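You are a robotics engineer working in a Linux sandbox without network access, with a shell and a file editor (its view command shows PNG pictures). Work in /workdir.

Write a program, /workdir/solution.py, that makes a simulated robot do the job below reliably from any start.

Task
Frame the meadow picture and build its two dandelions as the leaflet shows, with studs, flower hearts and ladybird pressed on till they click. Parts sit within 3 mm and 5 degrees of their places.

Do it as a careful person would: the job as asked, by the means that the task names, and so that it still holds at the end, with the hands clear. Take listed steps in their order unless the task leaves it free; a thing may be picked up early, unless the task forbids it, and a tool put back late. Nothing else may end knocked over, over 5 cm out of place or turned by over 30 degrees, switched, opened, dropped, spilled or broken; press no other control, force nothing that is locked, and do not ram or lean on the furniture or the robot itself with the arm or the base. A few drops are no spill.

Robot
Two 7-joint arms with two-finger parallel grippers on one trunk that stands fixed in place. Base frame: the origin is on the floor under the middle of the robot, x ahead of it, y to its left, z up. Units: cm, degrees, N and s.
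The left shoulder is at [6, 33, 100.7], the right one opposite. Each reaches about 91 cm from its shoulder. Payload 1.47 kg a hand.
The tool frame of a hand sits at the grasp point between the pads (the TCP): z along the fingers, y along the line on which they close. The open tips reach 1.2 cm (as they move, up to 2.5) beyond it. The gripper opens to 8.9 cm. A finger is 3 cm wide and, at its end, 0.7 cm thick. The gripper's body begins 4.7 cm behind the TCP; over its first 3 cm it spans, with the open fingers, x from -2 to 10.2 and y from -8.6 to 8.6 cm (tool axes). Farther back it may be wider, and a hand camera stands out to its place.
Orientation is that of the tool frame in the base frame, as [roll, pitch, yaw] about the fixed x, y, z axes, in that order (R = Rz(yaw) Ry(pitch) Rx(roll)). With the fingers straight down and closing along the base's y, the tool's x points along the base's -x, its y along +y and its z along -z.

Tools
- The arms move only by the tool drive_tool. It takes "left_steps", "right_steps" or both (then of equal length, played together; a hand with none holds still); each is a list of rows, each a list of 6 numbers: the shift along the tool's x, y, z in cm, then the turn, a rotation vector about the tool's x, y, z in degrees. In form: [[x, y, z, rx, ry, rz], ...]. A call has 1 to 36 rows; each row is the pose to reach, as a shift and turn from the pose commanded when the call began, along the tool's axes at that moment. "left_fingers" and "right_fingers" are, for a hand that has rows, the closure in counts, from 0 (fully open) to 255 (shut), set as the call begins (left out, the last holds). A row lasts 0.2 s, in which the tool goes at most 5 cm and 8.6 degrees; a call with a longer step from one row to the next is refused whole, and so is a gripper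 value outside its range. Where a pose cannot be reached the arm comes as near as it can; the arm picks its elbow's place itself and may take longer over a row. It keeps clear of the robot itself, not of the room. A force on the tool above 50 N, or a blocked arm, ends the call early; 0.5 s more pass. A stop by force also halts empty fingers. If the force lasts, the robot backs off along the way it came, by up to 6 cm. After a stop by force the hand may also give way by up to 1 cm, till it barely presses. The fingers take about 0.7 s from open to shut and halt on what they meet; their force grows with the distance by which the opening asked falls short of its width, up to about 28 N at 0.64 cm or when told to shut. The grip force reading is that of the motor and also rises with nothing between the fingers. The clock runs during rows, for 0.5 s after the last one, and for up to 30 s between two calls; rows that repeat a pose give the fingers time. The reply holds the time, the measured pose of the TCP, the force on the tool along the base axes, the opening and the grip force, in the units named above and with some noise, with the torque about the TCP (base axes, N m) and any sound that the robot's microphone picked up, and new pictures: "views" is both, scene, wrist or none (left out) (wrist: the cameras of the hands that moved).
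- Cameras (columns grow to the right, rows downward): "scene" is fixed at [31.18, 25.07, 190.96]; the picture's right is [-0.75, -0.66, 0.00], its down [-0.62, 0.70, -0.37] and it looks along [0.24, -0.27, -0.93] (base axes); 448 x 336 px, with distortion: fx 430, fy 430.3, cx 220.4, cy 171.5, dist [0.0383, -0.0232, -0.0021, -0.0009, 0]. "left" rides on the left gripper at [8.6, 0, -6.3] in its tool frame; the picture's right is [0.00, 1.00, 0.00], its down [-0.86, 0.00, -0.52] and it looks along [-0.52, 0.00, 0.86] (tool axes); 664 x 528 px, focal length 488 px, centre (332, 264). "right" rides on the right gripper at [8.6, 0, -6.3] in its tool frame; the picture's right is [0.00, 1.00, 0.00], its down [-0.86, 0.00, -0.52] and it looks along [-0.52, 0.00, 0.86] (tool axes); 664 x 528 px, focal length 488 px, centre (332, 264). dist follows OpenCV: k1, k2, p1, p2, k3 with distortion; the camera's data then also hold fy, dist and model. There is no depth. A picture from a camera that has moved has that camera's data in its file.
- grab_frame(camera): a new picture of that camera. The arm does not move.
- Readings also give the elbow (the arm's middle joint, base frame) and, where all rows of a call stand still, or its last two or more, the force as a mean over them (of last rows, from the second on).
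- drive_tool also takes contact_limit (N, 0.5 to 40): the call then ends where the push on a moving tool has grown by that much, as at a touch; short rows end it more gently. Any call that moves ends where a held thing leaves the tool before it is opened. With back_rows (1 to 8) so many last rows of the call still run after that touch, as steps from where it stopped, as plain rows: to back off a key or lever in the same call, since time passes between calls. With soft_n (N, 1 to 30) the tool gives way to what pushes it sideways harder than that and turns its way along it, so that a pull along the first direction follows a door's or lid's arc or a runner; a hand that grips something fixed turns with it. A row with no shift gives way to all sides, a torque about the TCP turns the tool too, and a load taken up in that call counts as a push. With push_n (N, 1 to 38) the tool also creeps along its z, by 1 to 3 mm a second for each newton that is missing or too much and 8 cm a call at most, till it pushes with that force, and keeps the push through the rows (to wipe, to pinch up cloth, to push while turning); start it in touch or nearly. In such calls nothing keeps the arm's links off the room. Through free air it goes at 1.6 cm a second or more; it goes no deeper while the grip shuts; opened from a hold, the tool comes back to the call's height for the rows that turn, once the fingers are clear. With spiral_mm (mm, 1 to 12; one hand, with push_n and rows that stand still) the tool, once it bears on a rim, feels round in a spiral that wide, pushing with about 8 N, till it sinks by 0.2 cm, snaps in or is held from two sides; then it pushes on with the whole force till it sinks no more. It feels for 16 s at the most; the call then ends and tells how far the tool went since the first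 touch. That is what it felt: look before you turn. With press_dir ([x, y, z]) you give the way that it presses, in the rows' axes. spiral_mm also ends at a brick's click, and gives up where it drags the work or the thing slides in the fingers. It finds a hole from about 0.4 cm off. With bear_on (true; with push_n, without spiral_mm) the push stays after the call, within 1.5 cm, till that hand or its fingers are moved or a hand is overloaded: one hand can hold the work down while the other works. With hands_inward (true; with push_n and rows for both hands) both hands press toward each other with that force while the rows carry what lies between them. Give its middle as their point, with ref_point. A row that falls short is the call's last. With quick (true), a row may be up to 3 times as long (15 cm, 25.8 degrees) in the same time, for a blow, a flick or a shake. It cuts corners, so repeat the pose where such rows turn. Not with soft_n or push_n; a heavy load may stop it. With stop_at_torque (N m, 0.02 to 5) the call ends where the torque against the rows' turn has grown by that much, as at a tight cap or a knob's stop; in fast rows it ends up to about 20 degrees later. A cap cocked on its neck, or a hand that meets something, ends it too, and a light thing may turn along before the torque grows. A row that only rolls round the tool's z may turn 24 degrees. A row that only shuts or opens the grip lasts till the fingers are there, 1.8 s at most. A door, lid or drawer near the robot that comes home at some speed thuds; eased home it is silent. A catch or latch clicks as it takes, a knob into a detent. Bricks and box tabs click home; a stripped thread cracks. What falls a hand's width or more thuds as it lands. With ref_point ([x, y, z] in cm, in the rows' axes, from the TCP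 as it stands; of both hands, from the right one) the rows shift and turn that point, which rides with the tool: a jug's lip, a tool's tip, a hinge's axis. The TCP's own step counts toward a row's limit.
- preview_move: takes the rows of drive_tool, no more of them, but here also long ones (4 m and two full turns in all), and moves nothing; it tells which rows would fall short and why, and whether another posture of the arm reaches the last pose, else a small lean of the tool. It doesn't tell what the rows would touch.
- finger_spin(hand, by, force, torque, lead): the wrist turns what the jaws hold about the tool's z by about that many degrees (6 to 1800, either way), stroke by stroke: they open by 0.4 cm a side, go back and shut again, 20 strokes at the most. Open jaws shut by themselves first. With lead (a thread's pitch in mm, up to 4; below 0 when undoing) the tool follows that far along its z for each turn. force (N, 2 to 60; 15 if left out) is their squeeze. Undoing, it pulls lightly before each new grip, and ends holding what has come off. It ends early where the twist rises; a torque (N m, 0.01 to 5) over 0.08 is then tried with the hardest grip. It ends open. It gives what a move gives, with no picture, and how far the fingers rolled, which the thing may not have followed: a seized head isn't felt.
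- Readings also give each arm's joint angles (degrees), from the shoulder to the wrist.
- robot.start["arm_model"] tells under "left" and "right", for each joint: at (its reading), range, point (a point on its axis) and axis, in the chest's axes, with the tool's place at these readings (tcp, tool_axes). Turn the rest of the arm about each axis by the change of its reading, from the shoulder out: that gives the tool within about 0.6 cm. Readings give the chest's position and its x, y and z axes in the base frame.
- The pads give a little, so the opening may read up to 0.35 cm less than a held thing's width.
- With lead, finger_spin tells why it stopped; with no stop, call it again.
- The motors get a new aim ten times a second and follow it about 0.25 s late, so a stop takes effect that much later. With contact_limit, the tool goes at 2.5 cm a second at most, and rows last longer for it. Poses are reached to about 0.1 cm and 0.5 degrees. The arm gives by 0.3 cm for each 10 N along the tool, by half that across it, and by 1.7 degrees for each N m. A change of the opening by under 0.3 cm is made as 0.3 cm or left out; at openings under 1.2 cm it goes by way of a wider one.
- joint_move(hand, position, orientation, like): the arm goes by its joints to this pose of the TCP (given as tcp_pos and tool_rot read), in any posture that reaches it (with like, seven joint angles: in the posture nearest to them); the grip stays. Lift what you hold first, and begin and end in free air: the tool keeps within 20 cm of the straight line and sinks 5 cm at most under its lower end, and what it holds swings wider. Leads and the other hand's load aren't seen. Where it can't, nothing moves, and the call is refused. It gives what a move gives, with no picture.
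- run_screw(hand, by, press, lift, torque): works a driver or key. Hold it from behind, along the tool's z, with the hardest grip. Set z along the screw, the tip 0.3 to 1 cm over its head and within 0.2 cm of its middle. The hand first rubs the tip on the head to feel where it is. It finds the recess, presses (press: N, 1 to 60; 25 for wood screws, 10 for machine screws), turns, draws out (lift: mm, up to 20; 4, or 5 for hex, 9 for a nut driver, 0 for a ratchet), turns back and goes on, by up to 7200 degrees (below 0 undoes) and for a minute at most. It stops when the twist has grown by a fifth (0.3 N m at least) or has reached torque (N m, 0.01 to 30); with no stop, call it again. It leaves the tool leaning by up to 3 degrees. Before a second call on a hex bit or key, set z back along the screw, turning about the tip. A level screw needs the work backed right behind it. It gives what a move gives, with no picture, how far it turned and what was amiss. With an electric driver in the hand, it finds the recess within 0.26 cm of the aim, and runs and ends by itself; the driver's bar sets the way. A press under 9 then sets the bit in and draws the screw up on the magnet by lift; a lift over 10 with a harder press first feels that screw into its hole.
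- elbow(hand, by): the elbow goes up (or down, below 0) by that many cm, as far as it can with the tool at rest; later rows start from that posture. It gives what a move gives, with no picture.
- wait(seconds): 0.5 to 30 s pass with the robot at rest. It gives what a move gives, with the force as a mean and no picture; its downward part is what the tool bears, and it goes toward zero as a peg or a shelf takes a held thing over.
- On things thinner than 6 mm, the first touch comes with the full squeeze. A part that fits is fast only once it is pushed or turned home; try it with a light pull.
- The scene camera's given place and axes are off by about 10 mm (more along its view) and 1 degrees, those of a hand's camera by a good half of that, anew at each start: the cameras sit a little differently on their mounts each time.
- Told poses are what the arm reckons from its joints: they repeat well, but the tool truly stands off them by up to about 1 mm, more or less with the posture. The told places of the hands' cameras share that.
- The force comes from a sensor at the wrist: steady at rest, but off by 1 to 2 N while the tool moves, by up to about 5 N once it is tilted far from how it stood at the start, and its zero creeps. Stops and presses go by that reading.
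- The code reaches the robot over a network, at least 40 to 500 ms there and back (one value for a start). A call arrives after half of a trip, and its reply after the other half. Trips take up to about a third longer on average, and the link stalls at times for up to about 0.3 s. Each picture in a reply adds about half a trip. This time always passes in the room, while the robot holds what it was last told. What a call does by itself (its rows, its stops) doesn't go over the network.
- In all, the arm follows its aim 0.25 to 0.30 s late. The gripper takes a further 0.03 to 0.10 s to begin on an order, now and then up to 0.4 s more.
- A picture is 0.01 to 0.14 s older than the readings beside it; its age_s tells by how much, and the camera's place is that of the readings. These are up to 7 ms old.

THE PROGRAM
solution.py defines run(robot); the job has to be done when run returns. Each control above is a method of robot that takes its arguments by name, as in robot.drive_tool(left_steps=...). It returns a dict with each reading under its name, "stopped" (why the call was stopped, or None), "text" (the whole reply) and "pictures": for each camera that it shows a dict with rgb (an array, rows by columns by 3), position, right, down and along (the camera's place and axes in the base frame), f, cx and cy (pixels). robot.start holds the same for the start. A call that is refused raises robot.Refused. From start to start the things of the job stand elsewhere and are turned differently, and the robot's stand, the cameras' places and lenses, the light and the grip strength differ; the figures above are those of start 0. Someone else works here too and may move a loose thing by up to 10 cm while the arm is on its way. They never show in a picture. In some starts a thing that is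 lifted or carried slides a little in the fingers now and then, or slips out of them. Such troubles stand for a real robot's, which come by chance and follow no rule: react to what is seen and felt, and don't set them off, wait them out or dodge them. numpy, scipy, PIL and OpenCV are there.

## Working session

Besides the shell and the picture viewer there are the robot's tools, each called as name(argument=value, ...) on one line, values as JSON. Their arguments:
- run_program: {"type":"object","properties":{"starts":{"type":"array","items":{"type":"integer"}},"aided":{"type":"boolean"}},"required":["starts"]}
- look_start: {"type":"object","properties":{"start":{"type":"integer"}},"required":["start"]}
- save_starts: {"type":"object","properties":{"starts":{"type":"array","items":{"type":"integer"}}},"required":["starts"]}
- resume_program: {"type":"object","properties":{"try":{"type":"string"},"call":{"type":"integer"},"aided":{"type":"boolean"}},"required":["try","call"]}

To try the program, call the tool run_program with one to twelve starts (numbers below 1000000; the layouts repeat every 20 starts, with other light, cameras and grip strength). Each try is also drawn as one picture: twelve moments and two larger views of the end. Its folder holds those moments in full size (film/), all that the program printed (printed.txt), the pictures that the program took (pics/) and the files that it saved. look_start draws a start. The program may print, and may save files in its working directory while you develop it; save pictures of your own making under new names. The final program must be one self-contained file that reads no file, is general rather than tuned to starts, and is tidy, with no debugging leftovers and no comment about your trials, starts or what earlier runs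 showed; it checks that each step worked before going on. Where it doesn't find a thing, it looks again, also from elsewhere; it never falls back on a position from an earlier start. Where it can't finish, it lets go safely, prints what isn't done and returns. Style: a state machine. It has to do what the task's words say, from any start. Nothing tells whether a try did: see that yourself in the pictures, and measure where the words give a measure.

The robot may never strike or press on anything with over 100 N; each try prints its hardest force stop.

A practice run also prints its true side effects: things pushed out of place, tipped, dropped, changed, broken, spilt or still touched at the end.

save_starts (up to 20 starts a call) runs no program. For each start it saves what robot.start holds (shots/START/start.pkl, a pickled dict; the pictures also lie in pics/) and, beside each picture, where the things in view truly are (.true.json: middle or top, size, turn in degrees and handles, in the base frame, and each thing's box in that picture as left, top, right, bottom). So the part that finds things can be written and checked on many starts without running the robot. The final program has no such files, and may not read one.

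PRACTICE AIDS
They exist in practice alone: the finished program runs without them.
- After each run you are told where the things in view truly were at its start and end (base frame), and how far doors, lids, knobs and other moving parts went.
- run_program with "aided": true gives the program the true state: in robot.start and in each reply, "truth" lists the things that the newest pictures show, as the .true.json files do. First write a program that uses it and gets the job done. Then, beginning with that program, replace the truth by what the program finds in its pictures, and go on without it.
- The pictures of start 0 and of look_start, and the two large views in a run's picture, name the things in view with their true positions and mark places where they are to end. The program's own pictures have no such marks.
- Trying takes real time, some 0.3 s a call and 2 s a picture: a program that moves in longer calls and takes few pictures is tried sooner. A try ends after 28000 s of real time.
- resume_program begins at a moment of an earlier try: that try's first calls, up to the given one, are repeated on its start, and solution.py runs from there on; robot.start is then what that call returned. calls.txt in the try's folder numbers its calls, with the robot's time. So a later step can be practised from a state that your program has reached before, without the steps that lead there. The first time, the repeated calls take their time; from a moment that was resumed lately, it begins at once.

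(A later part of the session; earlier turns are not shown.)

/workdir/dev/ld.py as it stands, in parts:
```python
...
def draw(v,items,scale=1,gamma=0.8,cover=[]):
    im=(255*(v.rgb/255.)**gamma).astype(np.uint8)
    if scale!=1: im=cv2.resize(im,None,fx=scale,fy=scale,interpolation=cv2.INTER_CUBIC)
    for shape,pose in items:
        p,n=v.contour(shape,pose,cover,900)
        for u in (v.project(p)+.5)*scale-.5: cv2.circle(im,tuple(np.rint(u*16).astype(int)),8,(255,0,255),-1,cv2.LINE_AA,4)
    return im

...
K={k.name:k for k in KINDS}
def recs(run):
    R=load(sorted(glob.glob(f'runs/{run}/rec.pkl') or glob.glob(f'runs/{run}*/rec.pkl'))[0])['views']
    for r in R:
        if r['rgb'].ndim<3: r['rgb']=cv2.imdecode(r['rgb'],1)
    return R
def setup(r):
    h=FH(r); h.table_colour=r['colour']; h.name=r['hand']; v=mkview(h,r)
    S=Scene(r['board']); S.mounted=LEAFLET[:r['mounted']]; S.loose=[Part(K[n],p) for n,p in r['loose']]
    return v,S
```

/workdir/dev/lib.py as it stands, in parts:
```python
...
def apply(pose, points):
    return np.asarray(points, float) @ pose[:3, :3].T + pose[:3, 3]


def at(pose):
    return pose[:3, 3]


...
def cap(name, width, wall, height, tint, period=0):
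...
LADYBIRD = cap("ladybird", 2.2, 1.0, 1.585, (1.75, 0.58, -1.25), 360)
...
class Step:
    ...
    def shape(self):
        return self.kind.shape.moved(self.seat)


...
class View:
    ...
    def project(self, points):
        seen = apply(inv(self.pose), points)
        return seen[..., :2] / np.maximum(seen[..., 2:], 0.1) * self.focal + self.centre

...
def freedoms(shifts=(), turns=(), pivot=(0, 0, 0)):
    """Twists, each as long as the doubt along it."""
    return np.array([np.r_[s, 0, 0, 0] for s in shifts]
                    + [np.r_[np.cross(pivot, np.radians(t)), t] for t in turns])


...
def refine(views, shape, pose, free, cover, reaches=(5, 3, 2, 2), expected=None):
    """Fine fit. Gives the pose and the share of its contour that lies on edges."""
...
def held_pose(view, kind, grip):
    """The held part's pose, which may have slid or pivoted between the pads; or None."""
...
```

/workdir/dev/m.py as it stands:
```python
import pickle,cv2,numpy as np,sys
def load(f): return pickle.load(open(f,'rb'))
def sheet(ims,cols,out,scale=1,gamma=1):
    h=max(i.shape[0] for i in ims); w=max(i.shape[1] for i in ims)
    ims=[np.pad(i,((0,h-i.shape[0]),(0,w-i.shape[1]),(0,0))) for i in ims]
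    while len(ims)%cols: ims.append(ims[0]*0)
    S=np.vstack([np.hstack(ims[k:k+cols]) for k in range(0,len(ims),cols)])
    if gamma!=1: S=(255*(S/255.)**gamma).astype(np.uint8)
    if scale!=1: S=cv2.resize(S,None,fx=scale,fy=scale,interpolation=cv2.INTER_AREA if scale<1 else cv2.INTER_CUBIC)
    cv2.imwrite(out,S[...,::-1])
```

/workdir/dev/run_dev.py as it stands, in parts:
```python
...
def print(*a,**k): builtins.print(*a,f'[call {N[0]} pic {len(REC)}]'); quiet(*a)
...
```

run_program(starts=[3,10,12,16,17,19,0,9], aided=true)

```text
start 3: the program ran to its end; ended at 343 s after 163 calls; force stops 0; side effects: none; picture: runs/033_start3/film.png
truly, at the start (base frame, cm): long frame rail middle [46.6, -1.7, 74.9], turned -90.0 degrees; short frame rail middle [68.6, -21.7, 74.9], turned 12.0 degrees; long frame rail middle [52.4, 2.3, 74.9], turned -88.0 degrees; short frame rail middle [78.6, -34.0, 74.9], turned -30.0 degrees; calyx middle [61.8, 15.1, 74.4], turned 0.0 degrees; wide petal ring middle [43.8, 28.7, 74.4], turned -132.0 degrees; small petal ring middle [53.6, 19.0, 74.4], turned 174.0 degrees; calyx middle [70.6, 15.0, 74.4], turned 101.0 degrees; wide petal ring middle [54.8, 36.3, 74.4], turned 127.0 degrees; small petal ring middle [60.1, 22.2, 74.4], turned -179.0 degrees; corner stud middle [45.8, -27.4, 74.7], turned 10.0 degrees; corner stud middle [59.5, -33.6, 74.7], turned -22.0 degrees; corner stud middle [54.8, -27.3, 74.7], turned -132.0 degrees; corner stud middle [44.2, -19.0, 74.7], turned 140.0 degrees; flower heart middle [41.8, 18.0, 74.7], turned -179.0 degrees; flower heart middle [47.6, 21.7, 74.7], turned -32.0 degrees
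truly, at the end (base frame, cm): long frame rail middle [71.0, -3.6, 76.1], turned 90.0 degrees; short frame rail middle [68.1, -22.9, 74.9], turned 0.0 degrees; long frame rail middle [53.5, -3.6, 76.1], turned -90.0 degrees; short frame rail middle [78.6, -34.0, 74.9], turned -30.0 degrees; calyx middle [61.8, 15.1, 74.4], turned 0.0 degrees; wide petal ring middle [43.8, 28.7, 74.4], turned -132.0 degrees; small petal ring middle [53.6, 19.0, 74.4], turned 174.0 degrees; calyx middle [70.6, 15.0, 74.4], turned 101.0 degrees; wide petal ring middle [54.8, 36.3, 74.4], turned 127.0 degrees; small petal ring middle [60.1, 22.2, 74.4], turned -179.0 degrees; corner stud middle [45.8, -27.4, 74.7], turned 10.0 degrees; corner stud middle [59.5, -33.6, 74.7], turned -22.0 degrees; corner stud middle [54.8, -27.3, 74.7], turned -132.0 degrees; corner stud middle [44.2, -19.0, 74.7], turned 140.0 degrees; flower heart middle [41.8, 18.0, 74.7], turned -179.0 degrees; flower heart middle [47.6, 21.7, 74.7], turned -32.0 degrees
ALIGN: the peg is not where it was [call 139 pic 37]
REFIND_BOARD | call 140 pic 37 t 300  [call 140 pic 37]
SET_ASIDE | call 151 pic 41 t 319  [call 151 pic 41]
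Not done: short rail (right side), short rail (left side), stud (near right corner), stud (far right corner), stud (near left corner), stud (far left corner), calyx (left flower), calyx (right flower), yellow wide ring (left flower), white wide ring (right flower), orange small ring (left flower), grey small ring (right flower), yellow heart (left flower), brown heart (right flower), ladybird (meadow) [call 163 pic 42]
VERDICT FAIL unfinished [call 163 pic 42]
END calls 163 pics 42 t 342.6 real 282 MB 304 [call 163 pic 42]

start 10: the program ran to its end; ended at 950 s after 473 calls; force stops 0; side effects: none; picture: runs/033_start10/film.png
truly, at the start (base frame, cm): long frame rail middle [40.1, -6.8, 74.9], turned -92.0 degrees; short frame rail middle [50.1, -31.7, 74.9], turned 93.0 degrees; long frame rail middle [47.0, -1.7, 74.9], turned -95.0 degrees; short frame rail middle [71.0, -35.7, 74.9], turned 21.0 degrees; calyx middle [63.8, 24.7, 74.4], turned 164.0 degrees; wide petal ring middle [42.5, 28.5, 74.4], turned -83.0 degrees; small petal ring middle [67.0, 15.9, 74.4], turned -158.0 degrees; calyx middle [61.0, 36.3, 74.4], turned 18.0 degrees; wide petal ring middle [55.4, 19.9, 74.4], turned 80.0 degrees; small petal ring middle [47.5, 16.9, 74.4], turned -12.0 degrees; corner stud middle [61.0, -43.3, 74.7], turned 41.0 degrees; corner stud middle [43.2, -31.2, 74.7], turned 88.0 degrees; corner stud middle [50.5, -47.3, 74.7], turned -25.0 degrees; corner stud middle [45.4, -43.5, 74.7], turned -148.0 degrees; flower heart middle [39.7, 20.2, 74.7], turned 12.0 degrees; flower heart middle [56.7, 29.0, 74.7], turned -82.0 degrees
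truly, at the end (base frame, cm): long frame rail middle [70.3, -4.0, 76.1], turned 89.0 degrees; short frame rail middle [61.5, -15.5, 76.1], turned 179.0 degrees; long frame rail middle [53.0, -3.7, 76.1], turned -91.0 degrees; short frame rail middle [61.8, 7.9, 76.1], turned -1.0 degrees; calyx middle [63.9, 1.3, 76.1], turned 134.0 degrees; wide petal ring middle [63.9, 1.3, 77.0], turned -113.0 degrees; small petal ring middle [63.8, 1.3, 77.9], turned -173.0 degrees; calyx middle [64.6, -7.0, 76.1], turned 2.0 degrees; wide petal ring middle [64.6, -6.9, 77.0], turned 49.0 degrees; small petal ring middle [64.6, -6.9, 77.9], turned -28.0 degrees; corner stud middle [70.2, -15.7, 77.7], turned 70.0 degrees; corner stud middle [52.8, -15.4, 77.7], turned 103.0 degrees; corner stud middle [70.5, 7.7, 77.7], turned 34.0 degrees; corner stud middle [53.1, 8.0, 77.7], turned -88.0 degrees; flower heart middle [63.9, 1.3, 79.2], turned -5.0 degrees; flower heart middle [64.6, -6.9, 79.2], turned -80.0 degrees
RETAKE | call 222 pic 58 t 468  [call 222 pic 58]
The picture is finished. [call 467 pic 109]
VERDICT FAIL [('ladybird (meadow)', 'short frame rail', [3.54, -4.7, -0.39])] ladybird -90.3 board moved [0.0, 0.0] 0.0 [call 473 pic 111]
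END calls 473 pics 111 t 949.8 real 628 MB 303 [call 473 pic 111]

start 12: the program ran to its end; ended at 1217 s after 667 calls; force stops 0; side effects: none; picture: runs/033_start12/film.png
truly, at the start (base frame, cm): long frame rail middle [41.5, -12.1, 74.9], turned -85.0 degrees; short frame rail middle [60.7, -32.2, 74.9], turned 11.0 degrees; long frame rail middle [47.0, -14.4, 74.9], turned -90.0 degrees; short frame rail middle [68.4, -43.6, 74.9], turned 173.0 degrees; calyx middle [51.4, 13.8, 74.4], turned 174.0 degrees; wide petal ring middle [71.6, 14.5, 74.4], turned -130.0 degrees; small petal ring middle [45.2, 23.9, 74.4], turned -132.0 degrees; calyx middle [61.2, 11.6, 74.4], turned -63.0 degrees; wide petal ring middle [65.5, 24.6, 74.4], turned -110.0 degrees; small petal ring middle [47.8, 4.1, 74.4], turned 81.0 degrees; corner stud middle [48.4, -49.1, 74.7], turned 39.0 degrees; corner stud middle [52.5, -39.2, 74.7], turned -132.0 degrees; corner stud middle [37.2, -36.8, 74.7], turned -84.0 degrees; corner stud middle [47.2, -53.5, 74.7], turned -129.0 degrees; flower heart middle [84.1, 11.4, 74.7], turned -133.0 degrees; flower heart middle [35.8, -5.4, 74.7], turned 141.0 degrees
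truly, at the end (base frame, cm): long frame rail middle [70.3, -13.4, 76.1], turned -90.0 degrees; short frame rail middle [61.6, -25.1, 76.1], turned 0.0 degrees; long frame rail middle [53.0, -13.4, 76.1], turned -90.0 degrees; short frame rail middle [61.7, -1.7, 76.1], turned 180.0 degrees; calyx middle [64.6, -16.3, 76.1], turned 144.0 degrees; wide petal ring middle [63.8, -8.2, 77.0], turned -145.0 degrees; small petal ring middle [63.9, -8.2, 77.9], turned -162.0 degrees; calyx middle [63.9, -8.2, 76.1], turned -93.0 degrees; wide petal ring middle [64.6, -16.4, 77.0], turned -140.0 degrees; small petal ring middle [64.6, -16.4, 77.9], turned 50.0 degrees; corner stud middle [70.3, -25.1, 77.7], turned 69.0 degrees; corner stud middle [52.9, -25.1, 77.7], turned -114.0 degrees; corner stud middle [53.0, -1.7, 77.7], turned -39.0 degrees; corner stud middle [70.4, -1.7, 77.7], turned -83.0 degrees; flower heart middle [63.9, -8.2, 79.2], turned -148.0 degrees; flower heart middle [64.6, -16.4, 79.2], turned 111.0 degrees
PICK: the long rail does not lie between the fingers as it should [call 77 pic 23]
PICK: the long rail is not where it was [call 88 pic 24]
    # 105 drive_tool stopped in row 4 (right hand): the held thing left the tool; the commanded pose is now the measured one [] [call 105 pic 27]
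ALIGN: stopped in row 4 (right hand): the held thing left the tool; the commanded pose is now the measured one [call 105 pic 27]
    LOST [46.9, -17.45, 80.82] long rail [call 107 pic 27]
    FOUND [47.09, -15.98, 74.93] 0.0 False [('long frame rail', [47.1, -17.4, 74.9], 0)] long rail [call 125 pic 32]
    spiral [0.55, -0.06] [-0.1, -0.06, 0.14] short rail [call 209 pic 54]
ALIGN: the ladybird does not sit in the fingers as it should [call 520 pic 115]
ALIGN: the ladybird does not sit in the fingers as it should [call 523 pic 116]
ALIGN: the ladybird does not sit in the fingers as it should [call 526 pic 117]
ALIGN: the ladybird does not sit in the fingers as it should [call 529 pic 118]
SET_ASIDE | call 530 pic 118 t 983  [call 530 pic 118]
ALIGN: the ladybird does not sit in the fingers as it should [call 546 pic 122]
ALIGN: the ladybird does not sit in the fingers as it should [call 549 pic 123]
ALIGN: the ladybird does not sit in the fingers as it should [call 552 pic 124]
ALIGN: the ladybird does not sit in the fingers as it should [call 555 pic 125]
SET_ASIDE | call 556 pic 125 t 1027  [call 556 pic 125]
ALIGN: the ladybird does not sit in the fingers as it should [call 572 pic 129]
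ALIGN: the ladybird does not sit in the fingers as it should [call 575 pic 130]
ALIGN: the ladybird does not sit in the fingers as it should [call 578 pic 131]
ALIGN: the ladybird does not sit in the fingers as it should [call 581 pic 132]
SET_ASIDE | call 582 pic 132 t 1071  [call 582 pic 132]
ALIGN: the ladybird does not sit in the fingers as it should [call 598 pic 136]
ALIGN: the ladybird does not sit in the fingers as it should [call 601 pic 137]
ALIGN: the ladybird does not sit in the fingers as it should [call 604 pic 138]
ALIGN: the ladybird does not sit in the fingers as it should [call 607 pic 139]
SET_ASIDE | call 608 pic 139 t 1115  [call 608 pic 139]
RETAKE | call 630 pic 145 t 1158  [call 630 pic 145]
The picture is finished. [call 661 pic 151]
VERDICT FAIL [('ladybird (meadow)', 'short frame rail', [3.58, -4.72, -0.39])] ladybird 90.2 board moved [0.0, 0.0] 0.0 [call 667 pic 153]
END calls 667 pics 153 t 1216.5 real 790 MB 378 [call 667 pic 153]

start 16: the program ran to its end; ended at 1086 s after 499 calls; force stops 0; side effects: none; picture: runs/033_start16/film.png
truly, at the start (base frame, cm): long frame rail middle [41.2, 5.2, 74.9], turned 87.0 degrees; short frame rail middle [59.7, -19.6, 74.9], turned 0.0 degrees; long frame rail middle [47.8, -3.0, 74.9], turned -85.0 degrees; short frame rail middle [69.3, -36.2, 74.9], turned -83.0 degrees; calyx middle [66.5, 20.4, 74.4], turned 16.0 degrees; wide petal ring middle [44.2, 29.2, 74.4], turned 31.0 degrees; small petal ring middle [56.0, 20.9, 74.4], turned 32.0 degrees; calyx middle [79.0, 33.6, 74.4], turned 24.0 degrees; wide petal ring middle [75.3, 24.6, 74.4], turned 105.0 degrees; small petal ring middle [65.5, 30.4, 74.4], turned 106.0 degrees; corner stud middle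 [46.2, -33.1, 74.7], turned 65.0 degrees; corner stud middle [49.6, -27.6, 74.7], turned 171.0 degrees; corner stud middle [53.6, -32.9, 74.7], turned -177.0 degrees; corner stud middle [40.7, -34.2, 74.7], turned -168.0 degrees; flower heart middle [42.3, 40.3, 74.7], turned -37.0 degrees; flower heart middle [50.1, 17.3, 74.7], turned 44.0 degrees
truly, at the end (base frame, cm): long frame rail middle [70.3, -3.2, 76.1], turned -90.0 degrees; short frame rail middle [61.7, -15.0, 76.1], turned 1.0 degrees; long frame rail middle [53.0, -3.4, 76.1], turned -90.0 degrees; short frame rail middle [61.6, 8.4, 76.1], turned 1.0 degrees; calyx middle [63.8, 1.9, 76.1], turned 2.0 degrees; wide petal ring middle [63.8, 1.8, 77.0], turned 16.0 degrees; small petal ring middle [63.7, 1.9, 77.9], turned 17.0 degrees; calyx middle [64.6, -6.2, 76.1], turned 9.0 degrees; wide petal ring middle [64.6, -6.2, 77.0], turned 76.0 degrees; small petal ring middle [64.7, -6.3, 77.9], turned 76.0 degrees; corner stud middle [52.8, 8.3, 77.7], turned 127.0 degrees; corner stud middle [53.0, -15.1, 77.7], turned -174.0 degrees; corner stud middle [70.4, -15.0, 77.7], turned -162.0 degrees; corner stud middle [70.2, 8.4, 77.7], turned -123.0 degrees; flower heart middle [63.8, 1.9, 79.2], turned -83.0 degrees; flower heart middle [64.6, -6.3, 79.2], turned 30.0 degrees
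    spiral [-0.38, 0.07] [-0.0, 0.1, -0.12] short rail [call 133 pic 38]
    # 214 joint_move stopped (right hand): the held thing left the tool; the commanded pose is now the measured one [] [call 214 pic 56]
ALIGN: stopped (right hand): the held thing left the tool; the commanded pose is now the measured one [call 214 pic 56]
    LOST [46.94, -18.48, 80.84] stud [call 216 pic 56]
    FOUND [45.12, -13.23, 74.74] 0.0 False [('corner stud', [45.1, -13.2, 74.7], 0)] stud [call 228 pic 61]
PICK: the stud does not lie between the fingers as it should [call 241 pic 63]
The picture is finished. [call 493 pic 115]
VERDICT OK [] ladybird -0.5 board moved [-0.1, 0.1] 0.5 [call 499 pic 117]
END calls 499 pics 117 t 1085.7 real 679 MB 408 [call 499 pic 117]

start 17: the program ran to its end; ended at 1073 s after 469 calls; force stops 0; side effects: none; picture: runs/033_start17/film.png
truly, at the start (base frame, cm): long frame rail middle [46.1, -8.5, 74.9], turned -90.0 degrees; short frame rail middle [69.0, -46.0, 74.9], turned -64.0 degrees; long frame rail middle [52.9, -6.8, 74.9], turned -89.0 degrees; short frame rail middle [67.2, -32.8, 74.9], turned 0.0 degrees; calyx middle [65.5, 12.8, 74.4], turned 75.0 degrees; wide petal ring middle [81.3, 22.0, 74.4], turned -23.0 degrees; small petal ring middle [55.5, 22.8, 74.4], turned -88.0 degrees; calyx middle [73.4, 10.3, 74.4], turned -178.0 degrees; wide petal ring middle [62.4, 30.8, 74.4], turned -102.0 degrees; small petal ring middle [44.2, 13.6, 74.4], turned 167.0 degrees; corner stud middle [49.0, -39.0, 74.7], turned -76.0 degrees; corner stud middle [47.0, -25.7, 74.7], turned -69.0 degrees; corner stud middle [41.0, -4.7, 74.7], turned 143.0 degrees; corner stud middle [52.5, -30.2, 74.7], turned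 -112.0 degrees; flower heart middle [51.4, 14.2, 74.7], turned -160.0 degrees; flower heart middle [51.9, 28.9, 74.7], turned 68.0 degrees
truly, at the end (base frame, cm): long frame rail middle [75.4, -8.7, 76.1], turned 90.0 degrees; short frame rail middle [66.8, 3.1, 76.1], turned 0.0 degrees; long frame rail middle [58.1, -8.5, 76.1], turned -91.0 degrees; short frame rail middle [66.6, -20.2, 76.1], turned -1.0 degrees; calyx middle [69.0, -3.4, 76.1], turned 60.0 degrees; wide petal ring middle [68.9, -3.4, 77.0], turned -53.0 degrees; small petal ring middle [68.9, -3.4, 77.9], turned -119.0 degrees; calyx middle [69.7, -11.6, 76.1], turned -149.0 degrees; wide petal ring middle [69.7, -11.6, 77.0], turned -149.0 degrees; small petal ring middle [69.7, -11.6, 77.9], turned 151.0 degrees; corner stud middle [75.5, 3.1, 77.7], turned -33.0 degrees; corner stud middle [57.9, -20.2, 77.7], turned -68.0 degrees; corner stud middle [58.1, 3.2, 77.7], turned 145.0 degrees; corner stud middle [75.3, -20.3, 77.7], turned -97.0 degrees; flower heart middle [69.0, -3.4, 79.2], turned -146.0 degrees; flower heart middle [69.7, -11.6, 79.2], turned 39.0 degrees
The picture is finished. [call 463 pic 108]
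VERDICT OK [] ladybird 0.5 board moved [0.0, -0.0] -0.5 [call 469 pic 110]
END calls 469 pics 110 t 1072.0 real 661 MB 304 [call 469 pic 110]

start 19: the program ran to its end; ended at 909 s after 498 calls; force stops 0; side effects: none; picture: runs/033_start19/film.png
truly, at the start (base frame, cm): long frame rail middle [46.1, -8.5, 74.9], turned -90.0 degrees; short frame rail middle [67.4, -26.0, 74.9], turned 1.0 degrees; long frame rail middle [52.2, -9.9, 74.9], turned -93.0 degrees; short frame rail middle [65.1, -32.5, 74.9], turned 2.0 degrees; calyx middle [70.4, 11.1, 74.4], turned 118.0 degrees; wide petal ring middle [59.4, 12.6, 74.4], turned -101.0 degrees; small petal ring middle [66.0, 31.8, 74.4], turned -135.0 degrees; calyx middle [74.3, 27.6, 74.4], turned 57.0 degrees; wide petal ring middle [49.0, 29.8, 74.4], turned -172.0 degrees; small petal ring middle [51.3, 17.0, 74.4], turned -7.0 degrees; corner stud middle [73.4, -40.1, 74.7], turned -110.0 degrees; corner stud middle [48.6, -28.7, 74.7], turned -54.0 degrees; corner stud middle [50.1, 7.5, 74.7], turned -173.0 degrees; corner stud middle [43.2, -31.6, 74.7], turned 161.0 degrees; flower heart middle [44.2, 11.0, 74.7], turned 143.0 degrees; flower heart middle [59.2, 27.5, 74.7], turned -110.0 degrees
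truly, at the end (base frame, cm): long frame rail middle [75.2, -8.6, 76.1], turned 90.0 degrees; short frame rail middle [66.5, -20.2, 76.1], turned 0.0 degrees; long frame rail middle [57.9, -8.5, 76.1], turned -90.0 degrees; short frame rail middle [66.6, 3.1, 76.1], turned 0.0 degrees; calyx middle [68.7, -3.5, 76.1], turned 103.0 degrees; wide petal ring middle [68.7, -3.5, 77.0], turned -116.0 degrees; small petal ring middle [68.7, -3.5, 77.9], turned -165.0 degrees; calyx middle [69.5, -11.6, 76.1], turned 27.0 degrees; wide petal ring middle [69.4, -11.7, 77.0], turned 158.0 degrees; small petal ring middle [69.4, -11.6, 77.9], turned -22.0 degrees; corner stud middle [75.2, -20.3, 77.7], turned -95.0 degrees; corner stud middle [57.8, -20.3, 77.7], turned -40.0 degrees; corner stud middle [57.8, 3.1, 77.7], turned -174.0 degrees; corner stud middle [75.2, 3.1, 77.7], turned -168.0 degrees; flower heart middle [68.7, -3.4, 79.2], turned 144.0 degrees; flower heart middle [69.5, -11.6, 79.2], turned -20.0 degrees
    spiral [0.06, -0.0] [0.02, 0.16, -0.03] short rail [call 147 pic 40]
    spiral [1.18, -0.11] [-0.19, -0.38, 0.06] short rail [call 169 pic 46]
INSERT: the short rail did not go onto its peg [call 169 pic 46]
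    spiral [0.87, -0.02] [-0.07, -0.0, 0.32] short rail [call 178 pic 49]
RETAKE | call 407 pic 99 t 762  [call 407 pic 99]
PICK: the ladybird does not lie between the fingers as it should [call 460 pic 109]
The picture is finished. [call 492 pic 117]
VERDICT FAIL [('ladybird (meadow)', 'short frame rail', [3.6, -4.6, -0.39])] ladybird 90.0 board moved [-0.2, -0.1] 0.0 [call 498 pic 119]
END calls 498 pics 119 t 909.4 real 667 MB 310 [call 498 pic 119]

start 0: the program ran to its end; ended at 1104 s after 575 calls; force stops 0; side effects: none; picture: runs/033_start0/film.png
truly, at the start (base frame, cm): long frame rail middle [46.1, 1.5, 74.9], turned -90.0 degrees; short frame rail middle [78.2, -31.9, 74.9], turned 98.0 degrees; long frame rail middle [52.2, -1.7, 74.9], turned -95.0 degrees; short frame rail middle [59.9, -36.0, 74.9], turned 91.0 degrees; calyx middle [58.3, 29.6, 74.4], turned -48.0 degrees; wide petal ring middle [52.0, 21.1, 74.4], turned -24.0 degrees; small petal ring middle [69.1, 24.2, 74.4], turned 82.0 degrees; calyx middle [76.1, 34.0, 74.4], turned 49.0 degrees; wide petal ring middle [61.0, 20.1, 74.4], turned -55.0 degrees; small petal ring middle [81.2, 26.6, 74.4], turned -8.0 degrees; corner stud middle [65.0, -24.3, 74.7], turned -154.0 degrees; corner stud middle [45.5, -31.3, 74.7], turned -47.0 degrees; corner stud middle [45.7, -22.6, 74.7], turned -114.0 degrees; corner stud middle [67.2, -33.1, 74.7], turned 20.0 degrees; flower heart middle [66.8, 39.1, 74.7], turned -75.0 degrees; flower heart middle [45.6, 20.0, 74.7], turned 61.0 degrees
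truly, at the end (base frame, cm): long frame rail middle [75.4, 1.2, 76.1], turned -90.0 degrees; short frame rail middle [66.7, 13.0, 76.1], turned 180.0 degrees; long frame rail middle [58.1, 1.4, 76.1], turned -90.0 degrees; short frame rail middle [66.7, -10.4, 76.1], turned 180.0 degrees; calyx middle [68.9, 6.5, 76.1], turned -92.0 degrees; wide petal ring middle [68.9, 6.5, 77.0], turned -40.0 degrees; small petal ring middle [68.9, 6.4, 77.9], turned 51.0 degrees; calyx middle [69.7, -1.7, 76.1], turned 34.0 degrees; wide petal ring middle [69.6, -1.7, 77.0], turned -85.0 degrees; small petal ring middle [69.6, -1.7, 77.9], turned -39.0 degrees; corner stud middle [75.4, -10.4, 77.7], turned -139.0 degrees; corner stud middle [58.0, 13.0, 77.7], turned -2.0 degrees; corner stud middle [58.0, -10.4, 77.7], turned -137.0 degrees; corner stud middle [75.4, 13.0, 77.7], turned 65.0 degrees; flower heart middle [68.9, 6.5, 79.2], turned -105.0 degrees; flower heart middle [69.7, -1.7, 79.2], turned 43.0 degrees
    # 183 drive_tool stopped in row 4 (right hand): the held thing left the tool; the commanded pose is now the measured one [] [call 183 pic 46]
ALIGN: stopped in row 4 (right hand): the held thing left the tool; the commanded pose is now the measured one [call 183 pic 46]
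    LOST [76.09, -31.04, 80.9] short rail [call 185 pic 46]
    FOUND [75.11, -33.71, 74.92] 0.0 False [] short rail [call 199 pic 51]
PICK: the short rail is not where it was [call 203 pic 52]
PICK: the fingers hold 0.80 cm, not a stud [call 238 pic 59]
PICK: the stud is not where it was [call 243 pic 60]
RETAKE | call 317 pic 77 t 640  [call 317 pic 77]
ALIGN: the ladybird does not sit in the fingers as it should [call 542 pic 123]
The picture is finished. [call 569 pic 129]
VERDICT FAIL [('ladybird (meadow)', 'short frame rail', [3.6, -4.7, -0.39])] ladybird -90.0 board moved [0.0, 0.0] 0.0 [call 575 pic 131]
END calls 575 pics 131 t 1103.9 real 736 MB 389 [call 575 pic 131]

start 9: the program ran to its end; ended at 920 s after 497 calls; force stops 0; side effects: none; picture: runs/033_start9/film.png
truly, at the start (base frame, cm): long frame rail middle [40.1, 2.6, 74.9], turned -88.0 degrees; short frame rail middle [59.5, -22.7, 74.9], turned -3.0 degrees; long frame rail middle [45.9, 0.9, 74.9], turned -88.0 degrees; short frame rail middle [62.2, -27.8, 74.9], turned 0.0 degrees; calyx middle [74.2, 14.5, 74.4], turned -83.0 degrees; wide petal ring middle [44.3, 20.6, 74.4], turned 7.0 degrees; small petal ring middle [77.8, 21.5, 74.4], turned -150.0 degrees; calyx middle [57.2, 18.7, 74.4], turned 41.0 degrees; wide petal ring middle [48.2, 31.1, 74.4], turned 38.0 degrees; small petal ring middle [59.2, 37.6, 74.4], turned -17.0 degrees; corner stud middle [42.8, -15.1, 74.7], turned -26.0 degrees; corner stud middle [45.4, -38.6, 74.7], turned -101.0 degrees; corner stud middle [52.3, -34.0, 74.7], turned 102.0 degrees; corner stud middle [49.1, -30.0, 74.7], turned -89.0 degrees; flower heart middle [66.1, 32.0, 74.7], turned -44.0 degrees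; flower heart middle [64.0, 15.6, 74.7], turned -61.0 degrees
truly, at the end (base frame, cm): long frame rail middle [70.3, -3.8, 76.1], turned 90.0 degrees; short frame rail middle [61.6, -15.4, 76.1], turned 0.0 degrees; long frame rail middle [53.0, -3.6, 76.1], turned -90.0 degrees; short frame rail middle [61.6, 8.0, 76.1], turned 180.0 degrees; calyx middle [64.6, -6.8, 76.1], turned -99.0 degrees; wide petal ring middle [63.8, 1.4, 77.0], turned -9.0 degrees; small petal ring middle [63.8, 1.4, 77.9], turned -180.0 degrees; calyx middle [63.8, 1.4, 76.1], turned 11.0 degrees; wide petal ring middle [64.5, -6.8, 77.0], turned 8.0 degrees; small petal ring middle [64.5, -6.8, 77.9], turned -61.0 degrees; corner stud middle [52.9, -15.4, 77.7], turned -26.0 degrees; corner stud middle [70.3, 7.9, 77.7], turned -55.0 degrees; corner stud middle [52.9, 8.0, 77.7], turned 148.0 degrees; corner stud middle [70.3, -15.5, 77.7], turned -74.0 degrees; flower heart middle [63.8, 1.4, 79.2], turned -44.0 degrees; flower heart middle [64.6, -6.8, 79.2], turned -46.0 degrees
PICK: the fingers hold 1.56 cm, not a long rail [call 104 pic 28]
PICK: the long rail is not where it was [call 109 pic 29]
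    spiral [0.36, -0.06] [0.12, 0.1, -0.0] short rail [call 179 pic 45]
    spiral [0.5] [-0.27, 0.43, 0.5] orange small ring [call 380 pic 87]
    spiral [-0.04] [-0.07, 0.13, -0.04] grey small ring [call 400 pic 91]
The picture is finished. [call 491 pic 110]
VERDICT FAIL [('ladybird (meadow)', 'short frame rail', [3.6, -4.65, -0.39])] ladybird 90.0 board moved [0.0, 0.0] 0.0 [call 497 pic 112]
END calls 497 pics 112 t 920.0 real 643 MB 304 [call 497 pic 112]
```

```bash
cd /workdir && cat dev/sh.py dev/crop.py; tail -32 runs/033_start3/log.txt | cut -c1-200; for s in 10 9 19 0; do echo == $s; grep -A14 "PICK ladybird" runs/033_start$s/log.txt | cut -c1-170 | tail -16; done
```

```text
# sh.py RUN i j k ... : sheet of recorded views with the known parts drawn
from ld import *
R=recs(sys.argv[1]); ims=[]
for k in map(int,sys.argv[2:]):
    r=R[k]
    if r['board'] is None: ims.append(r['rgb']); continue
    v,S=setup(r); im=draw(v,[(S.assembly,S.board)]+[(p.kind.shape,p.pose) for p in S.loose],gamma=.75)
    cv2.putText(im,f"{k} {r['state']} {r['kind']}",(5,20),0,.6,(255,255,0),2); ims.append(im)
while len(ims)%2 and len(ims)>1: ims.append(ims[0]*0)
cv2.imwrite('v/s1.png',(np.vstack([np.hstack(ims[i:i+2]) for i in range(0,len(ims),2)]) if len(ims)>1 else ims[0])[...,::-1])
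# crop.py RUN half i j ... : centre crops
from ld import *
R=recs(sys.argv[1]); h=int(sys.argv[2]); ims=[]
for k in map(int,sys.argv[3:]):
    im=(255*(R[k]['rgb']/255.)**.8).astype(np.uint8)[max(0,235-h):235+h,332-h:332+h]; im=cv2.resize(im,(400,400),interpolation=cv2.INTER_CUBIC)
    cv2.putText(im,f"{k} {R[k]['kind']}",(5,20),0,.6,(255,0,255),2); ims.append(im)
while len(ims)%4: ims.append(ims[0]*0)
cv2.imwrite('v/s1.png',np.vstack([np.hstack(ims[i:i+4]) for i in range(0,len(ims),4)])[...,::-1])
SLIDE | call 93 pic 27 t 215 [-4.5, 0.0, 0.0]
    board 0.9 [-0.03, -0.01, 0.02] -0.03 bare 0.97 [-0.0, -0.01, 0.0] 0.02
    width 2.6
    board 0.7 [0.05, -0.01, 0.01] -0.13 bare 0.99 [-0.02, -0.01, 0.0] -0.07
    slid [0.05, -0.11, 0.0] -0.23
PICK long rail [46.6 -1.7] right wind 228 lean 0 cost 3.9 spot None | call 103 pic 29 t 233 real 224
    width 2.6
    grip 0.86 [-0.04, -0.01, 0.13] [0.01, 0.36, -0.08]
    grip 0.88 [0.02, -0.0, -0.03] [-0.01, -0.45, -0.04]
    board 0.9 [0.06, 0.07, 0.03] 0.07 bare 0.91 [0.0, -0.0, 0.0] -0.0
    pegs 1.0 [0.0, 0.0, 0.0]
    touch [0.0, -0.02, -0.02]
    grip 0.89 [0.01, 0.0, 0.02] [-0.04, 0.14, 0.01]
    insert [-0.06, -0.0] 2.65 False
    board 0.9 [-0.07, -0.02, 0.04] -0.03 bare 0.88 [0.03, -0.0, 0.0] 0.06
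    check long rail (far side) 0.93 0.03 0.54
PICK short rail [ 68.6 -21.8] right wind 182 lean 0 cost 1.6 spot None | call 128 pic 34 t 279 real 248
    width 2.6
    grip 0.85 [0.0, -0.0, -0.03] [0.04, 0.43, 0.05]
    grip 0.85 [-0.02, 0.0, 0.01] [0.03, -0.0, -0.01]
    board 0.84 [-0.04, -0.0, 0.0] 0.07 bare 0.91 [0.01, -0.0, 0.0] -0.04
    pegs 0.59 [0.08, 0.04, 0.0]
ALIGN: the peg is not where it was
RECOVER | call 139 pic 37 t 298 
REFIND_BOARD | call 140 pic 37 t 300 
GIVE_UP | call 151 pic 41 t 319 
SET_ASIDE | call 151 pic 41 t 319 
RELAY | call 151 pic 41 t 319 
    grip 0.85 [-0.04, -0.01, -0.01] [-0.04, -0.16, -0.07]
Not done: short rail (right side), short rail (left side), stud (near right corner), stud (far right corner), stud (near left corner), stud (far left corner), calyx (left flower), calyx (right flower)
VERDICT FAIL unfinished
END calls 163 pics 42 t 342.6 real 282 MB 304
== 10
PICK ladybird [ 64.  -23.6] right wind 261 lean 0 cost 2.5 spot None | call 424 pic 100 t 857 real 562
PICK ladybird [ 63.9 -23.4] right wind 79 lean 0 cost 2.4 spot None | call 433 pic 101 t 874 real 570
    width 2.21
    grip 0.84 [-0.03, -0.01, -0.04] [-0.0, -0.28, 0.0]
    grip 0.76 [0.0, 0.01, -0.01] [-0.0, -0.69, -0.0]
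    board 0.7 [0.07, 0.01, 0.02] 0.2 bare 0.97 [0.08, -0.01, 0.0] -0.11
    pegs 1.0 [-0.0, 0.02, 0.0]
    touch [0.02, 0.05, 0.2]
    grip 0.89 [-0.0, -0.01, -0.01] [0.0, -0.19, -0.0]
    insert [0.21] 0.85 False
    board 0.71 [-0.08, 0.02, 0.06] 0.1 bare 0.97 [0.08, -0.02, 0.0] -0.15
    check ladybird (meadow) 0.76 0.08 0.67
    press 20.0 True [0.06, 0.01, 0.08]
RESTORE | call 453 pic 106 t 917 
SLIDE | call 453 pic 106 t 917 [5.6, 2.97, 0.04]
    board 0.75 [0.04, -0.02, 0.03] 0.02 bare 1.0 [-0.01, -0.0, 0.0] -0.03
== 9
PICK ladybird [ 59.9 -43. ] right wind 209 lean 0 cost 4.7 spot None | call 449 pic 102 t 840 real 579
    width 2.18
    grip 0.84 [-0.01, -0.01, -0.02] [0.0, 0.17, 0.0]
    grip 0.79 [-0.01, 0.0, -0.02] [-0.01, 0.61, 0.0]
    board 0.84 [0.06, 0.0, 0.07] 0.18 bare 0.99 [0.0, -0.02, 0.0] -0.05
    pegs 1.0 [-0.01, -0.02, 0.0]
    touch [0.02, 0.01, 0.1]
    grip 0.67 [-0.01, 0.0, -0.01] [-0.0, 0.08, 0.0]
    insert [0.11] 0.85 False
    board 0.84 [-0.01, 0.03, 0.04] 0.02 bare 1.0 [0.01, -0.0, 0.0] -0.08
    check ladybird (meadow) 0.9 0.13 0.42
    press 20.0 True [-0.02, 0.03, 0.04]
RESTORE | call 477 pic 107 t 888 
SLIDE | call 477 pic 107 t 888 [7.19, 2.9, 0.03]
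    board 0.53 [-0.0, 0.03, 0.03] 0.04 bare 1.0 [-0.0, -0.04, 0.0] 0.08
== 19
RECOVER | call 460 pic 109 t 846 
PICK ladybird [ 47.4 -38.9] right wind 321 lean 0 cost 3.3 spot None | call 462 pic 109 t 850 real 607
    width 2.2
    grip 0.88 [-0.02, 0.02, -0.05] [-0.0, -0.81, 0.0]
    grip 0.62 [0.02, -0.0, 0.01] [-0.02, -0.45, 0.0]
    board 0.81 [0.04, 0.1, -0.09] 0.29 bare 0.84 [0.01, -0.07, 0.0] 0.08
    pegs 1.0 [0.01, 0.01, 0.0]
    touch [-0.04, 0.06, 0.13]
    grip 0.81 [-0.01, -0.0, -0.02] [-0.02, -0.46, 0.0]
    insert [0.15] 0.85 True
    board 0.85 [-0.06, -0.0, -0.07] -0.11 bare 0.97 [0.02, -0.08, 0.0] -0.02
    check ladybird (meadow) 0.97 0.08 0.5
RESTORE | call 479 pic 114 t 879 
SLIDE | call 479 pic 114 t 879 [10.1, 0.53, -0.0]
    board 0.88 [0.05, 0.04, 0.03] -0.11 bare 0.97 [0.0, 0.01, 0.0] 0.04
    width 2.59
== 0
PICK ladybird [ 73.1 -16.8] right wind 343 lean 0 cost 4.1 spot None | call 521 pic 119 t 1007 real 652
PICK ladybird [ 73.  -16.8] right wind 343 lean 0 cost 3.7 spot None | call 531 pic 120 t 1026 real 662
    width 2.2
    grip 0.81 [0.01, 0.02, 0.01] [0.0, -0.62, 0.0]
    grip 0.56 [0.01, 0.0, 0.0] [0.0, -0.3, -0.0]
ALIGN: the ladybird does not sit in the fingers as it should
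RECOVER | call 542 pic 123 t 1045 
    grip 0.61 [0.01, 0.0, -0.0] [0.0, -0.38, -0.0]
    board 0.7 [-0.22, 0.09, -0.02] 0.35 bare 0.46 [0.01, -0.05, 0.0] -0.18
    pegs 1.0 [0.09, 0.02, 0.0]
    touch [0.04, 0.05, 0.19]
    grip 0.78 [-0.01, -0.0, -0.03] [-0.02, -0.96, -0.0]
    insert [0.22] 0.85 False
    board 0.66 [-0.01, 0.05, -0.01] 0.18 bare 0.73 [0.07, -0.06, 0.0] -0.06
    check ladybird (meadow) 0.94 0.13 0.59
    press 20.0 True [0.06, -0.02, 0.07]
```

View /workdir/runs/033_start10/film.png

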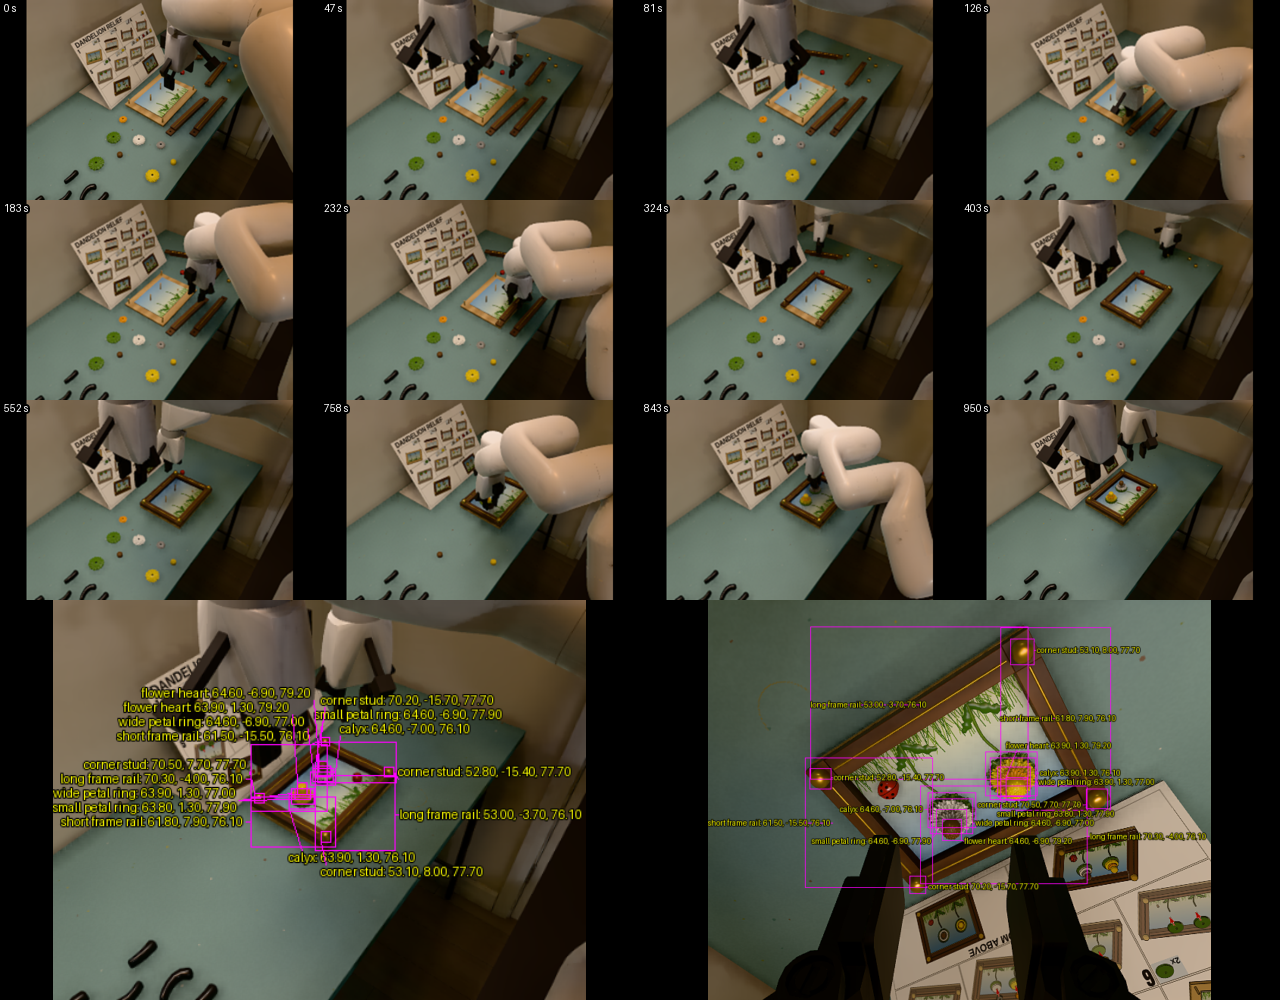

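```bash
cd /workdir && cat > dev/held.py <<'E'
# held.py RUN:i ... : held part fits
from ld import *
import lib
out=[]
lib.log=lambda *a: a[0]=='grip' and out.append(a[1])
C={}; ims=[]
for a in sys.argv[1:]:
    run,i=a.split(':'); i=int(i)
    if run not in C: C={run:recs(run)}
    R=C[run]; r=R[i]; v,S=setup(r); kind=K[r['kind']]; g=r['grip']
    if g is None: g=next((q['grip'] for q in R[i:] if q['grip'] is not None and q['kind']==r['kind']),None)
    p=held_pose(v,kind,g); p=v.tool@g if p is None else p
    im=draw(v,[(kind.shape,p)],scale=3,gamma=.6); c=np.rint(v.project(apply(p,kind.middle))*3).astype(int); h=200
    c=c.clip(h,v.size*3-h); im=np.ascontiguousarray(im[c[1]-h:c[1]+h,c[0]-h:c[0]+h]); cv2.putText(im,f'{a[4:]} {out[-1]:.2f}',(5,20),0,.6,(0,255,255),2); ims.append(im)
while len(ims)%4: ims.append(ims[0]*0)
cv2.imwrite('v/s1.png',np.vstack([np.hstack(ims[i:i+4]) for i in range(0,len(ims),4)])[...,::-1])
E
python3 dev/held.py 033_start12:113 033_start12:114 033_start12:121 033_start0:122 033_start19:108 033_start19:111 033_start16:62 033_start9:105; sed -n '/def contour/,/def nearest_edges/p' src/c_view.py
```

```text
    def contour(self, shape, pose, cover, count=500):
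        """Points on the visible edges of a shape, and the edges' normals in the picture."""
        ends = apply(pose, shape.edges(apply(inv(pose), at(self.pose))))
        ends = ends[(apply(inv(self.pose), ends)[..., 2] > 1).any(1)]
        along = np.diff(self.project(ends), axis=1)[:, 0]
        length = np.clip(norm(along, axis=1), 1e-6, 1200)
        run = np.r_[0, np.cumsum(length)]
        spacing = np.clip(run[-1] / count, 1.5, 6)
        stops = np.arange(spacing / 2, run[-1], spacing)
        edge = np.searchsorted(run, stops) - 1
        share = ((stops - run[edge]) / length[edge])[:, None]
        points = ends[edge, 0] * (1 - share) + ends[edge, 1] * share
        step = ends[edge, 1] - ends[edge, 0]
        along = self.project(points + 1e-3 * step) - self.project(points)
        normals = along[:, ::-1] * (-1, 1) / (norm(along, axis=1)[:, None] + 1e-12)
        seen = self.shows(points, shape.cover(pose) + cover)
        return points[seen], normals[seen]

    def flow(self, points, twists, origin):
        """How the points' pixels move for one unit of each twist (shift, turn) about origin."""
        spin = np.radians(twists[:, 3:])
        moves = twists[:, None, :3] + np.cross(spin[:, None], points - origin)
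        return (self.project(points + 1e-3 * moves) - self.project(points)) * 1e3

    @cached_property
    def edge_fields(self):
        """Structure tensors of the colour gradient against the local brightness, by blur."""
        fields = {}
        for blur in (3, 1.5):
            image = cv2.GaussianBlur(self.rgb.astype(np.float32), None, blur)
            level = cv2.GaussianBlur(image, None, 4) + 14
            dv, du = [g * blur / level for g in np.gradient(image, axis=(0, 1))]
            fields[blur] = np.stack([du * du, du * dv, dv * dv], -1).sum(2)
        return fields

    def nearest_edges(self, pixels, normals, reach):
```

View /workdir/v/s1.png

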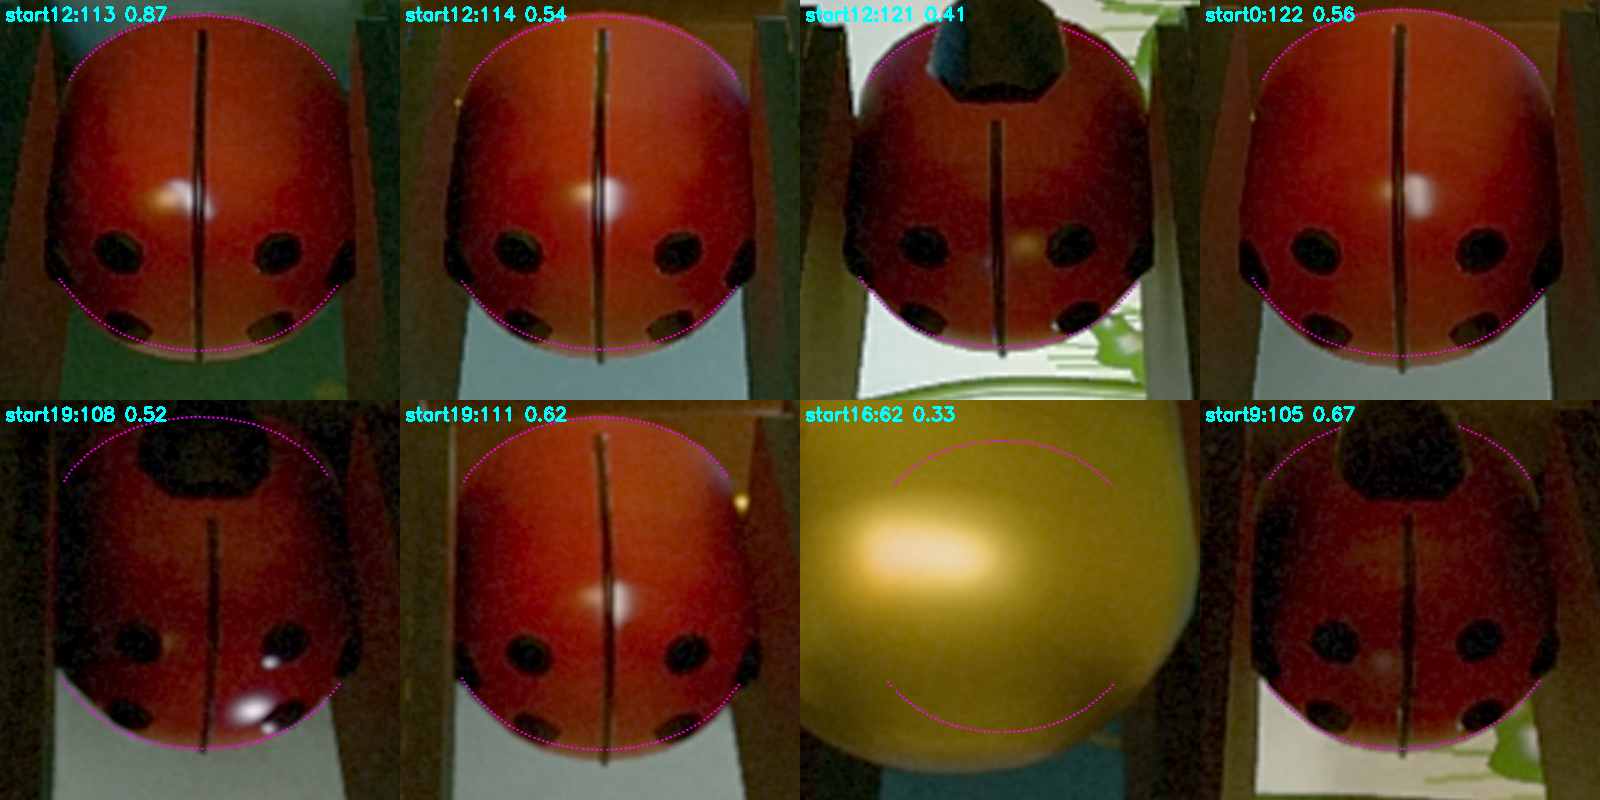

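```bash
cd /workdir && cat > dev/t34.py <<'E'
from ld import *
import lib
S=[]
for d in sorted(glob.glob('runs/033_*')+glob.glob('runs/025_*')):
    try: R=load(d+'/rec.pkl')['views']
    except Exception: continue
    rs=[r for r in R if r['kind']=='ladybird' and r['grip'] is not None and r['state'] in('align','insert')]
    for r in rs[:2]:
        r['rgb']=cv2.imdecode(r['rgb'],1) if r['rgb'].ndim<3 else r['rgb']; S.append((setup(r)[0],r['grip']))
print(len(S))
for width,wall,height in ((2.2,1.0,1.585),(2.2,1.05,1.6),(2.2,1.1,1.6),(2.2,1.1,1.65),(2.2,1.0,1.65),(2.2,1.0,1.7),(2.2,1.15,1.6),(2.24,1.0,1.6),(2.24,1.05,1.6)):
    k=cap('l',width,wall,height,(0,0,0),360); k.shape.ragged.append(LADYBIRD.shape.ragged[0]); sup=[]
    for v,g in S:
        e,side=v.tool@g,v.tool[:3,1]; ray=at(v.tool)-at(v.pose); ray,ac=ray/norm(ray),np.cross(ray,side)/norm(ray)
        sup.append(refine([v],k.shape,e,freedoms([ac*.3,side*.06,ray*.01],[side/2]),[])[1])
    print(width,wall,height,np.mean(sup).round(3),np.sort(sup)[:8].round(2))
E
python3 dev/t34.py; python3 dev/sh.py 033_start3 36 37 38 39; cp v/s1.png v/s2.png; python3 dev/sh.py 033_start16 61 62; grep -B6 -A6 "stud does not lie" runs/033_start16/log.txt | cut -c1-150
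```

```text
18
2.2 1.0 1.585 0.749 [0.52 0.54 0.55 0.55 0.65 0.67 0.69 0.73]
2.2 1.05 1.6 0.863 [0.72 0.73 0.74 0.75 0.8  0.83 0.84 0.86]
2.2 1.1 1.6 0.897 [0.81 0.82 0.82 0.84 0.84 0.85 0.86 0.87]
2.2 1.1 1.65 0.899 [0.75 0.81 0.82 0.83 0.84 0.85 0.86 0.87]
2.2 1.0 1.65 0.871 [0.65 0.65 0.71 0.72 0.85 0.86 0.86 0.87]
2.2 1.0 1.7 0.962 [0.92 0.93 0.93 0.94 0.94 0.94 0.94 0.95]
2.2 1.15 1.6 0.862 [0.74 0.82 0.82 0.82 0.84 0.84 0.84 0.84]
2.24 1.0 1.6 0.876 [0.71 0.73 0.8  0.8  0.81 0.82 0.87 0.88]
2.24 1.05 1.6 0.888 [0.76 0.8  0.81 0.81 0.83 0.84 0.84 0.86]
    fallen 0.77 [45.09, -13.24, 74.77] 2.15
    way [[132.0, 0.98, 1.0], [102.0, 0.77, 177.0], [63.0, 0.73, 25.0], [48.0, 0.68, 35.0]]
    FOUND [45.12, -13.23, 74.74] 0.0 False
PICK stud [ 45.1 -13.2] left wind 245 lean 0 cost 3.6 spot None | call 228 pic 61 t 534 real 354
    width 1.84
    grip 0.36 [-0.25, -0.33, -0.17] [-0.0, 0.21, -0.0]
PICK: the stud does not lie between the fingers as it should
RECOVER | call 241 pic 63 t 560 
PICK stud [ 45.2 -13.2] left wind 80 lean 0 cost 3.7 spot None | call 243 pic 63 t 564 real 364
    width 1.89
    grip 0.76 [0.01, -0.0, 0.01] [0.0, -0.53, -0.0]
    grip 0.84 [-0.01, 0.0, -0.01] [0.0, -0.09, 0.0]
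    board 0.87 [0.21, 0.09, -0.11] 0.4 bare 1.0 [-0.0, 0.01, 0.0] 0.01
```

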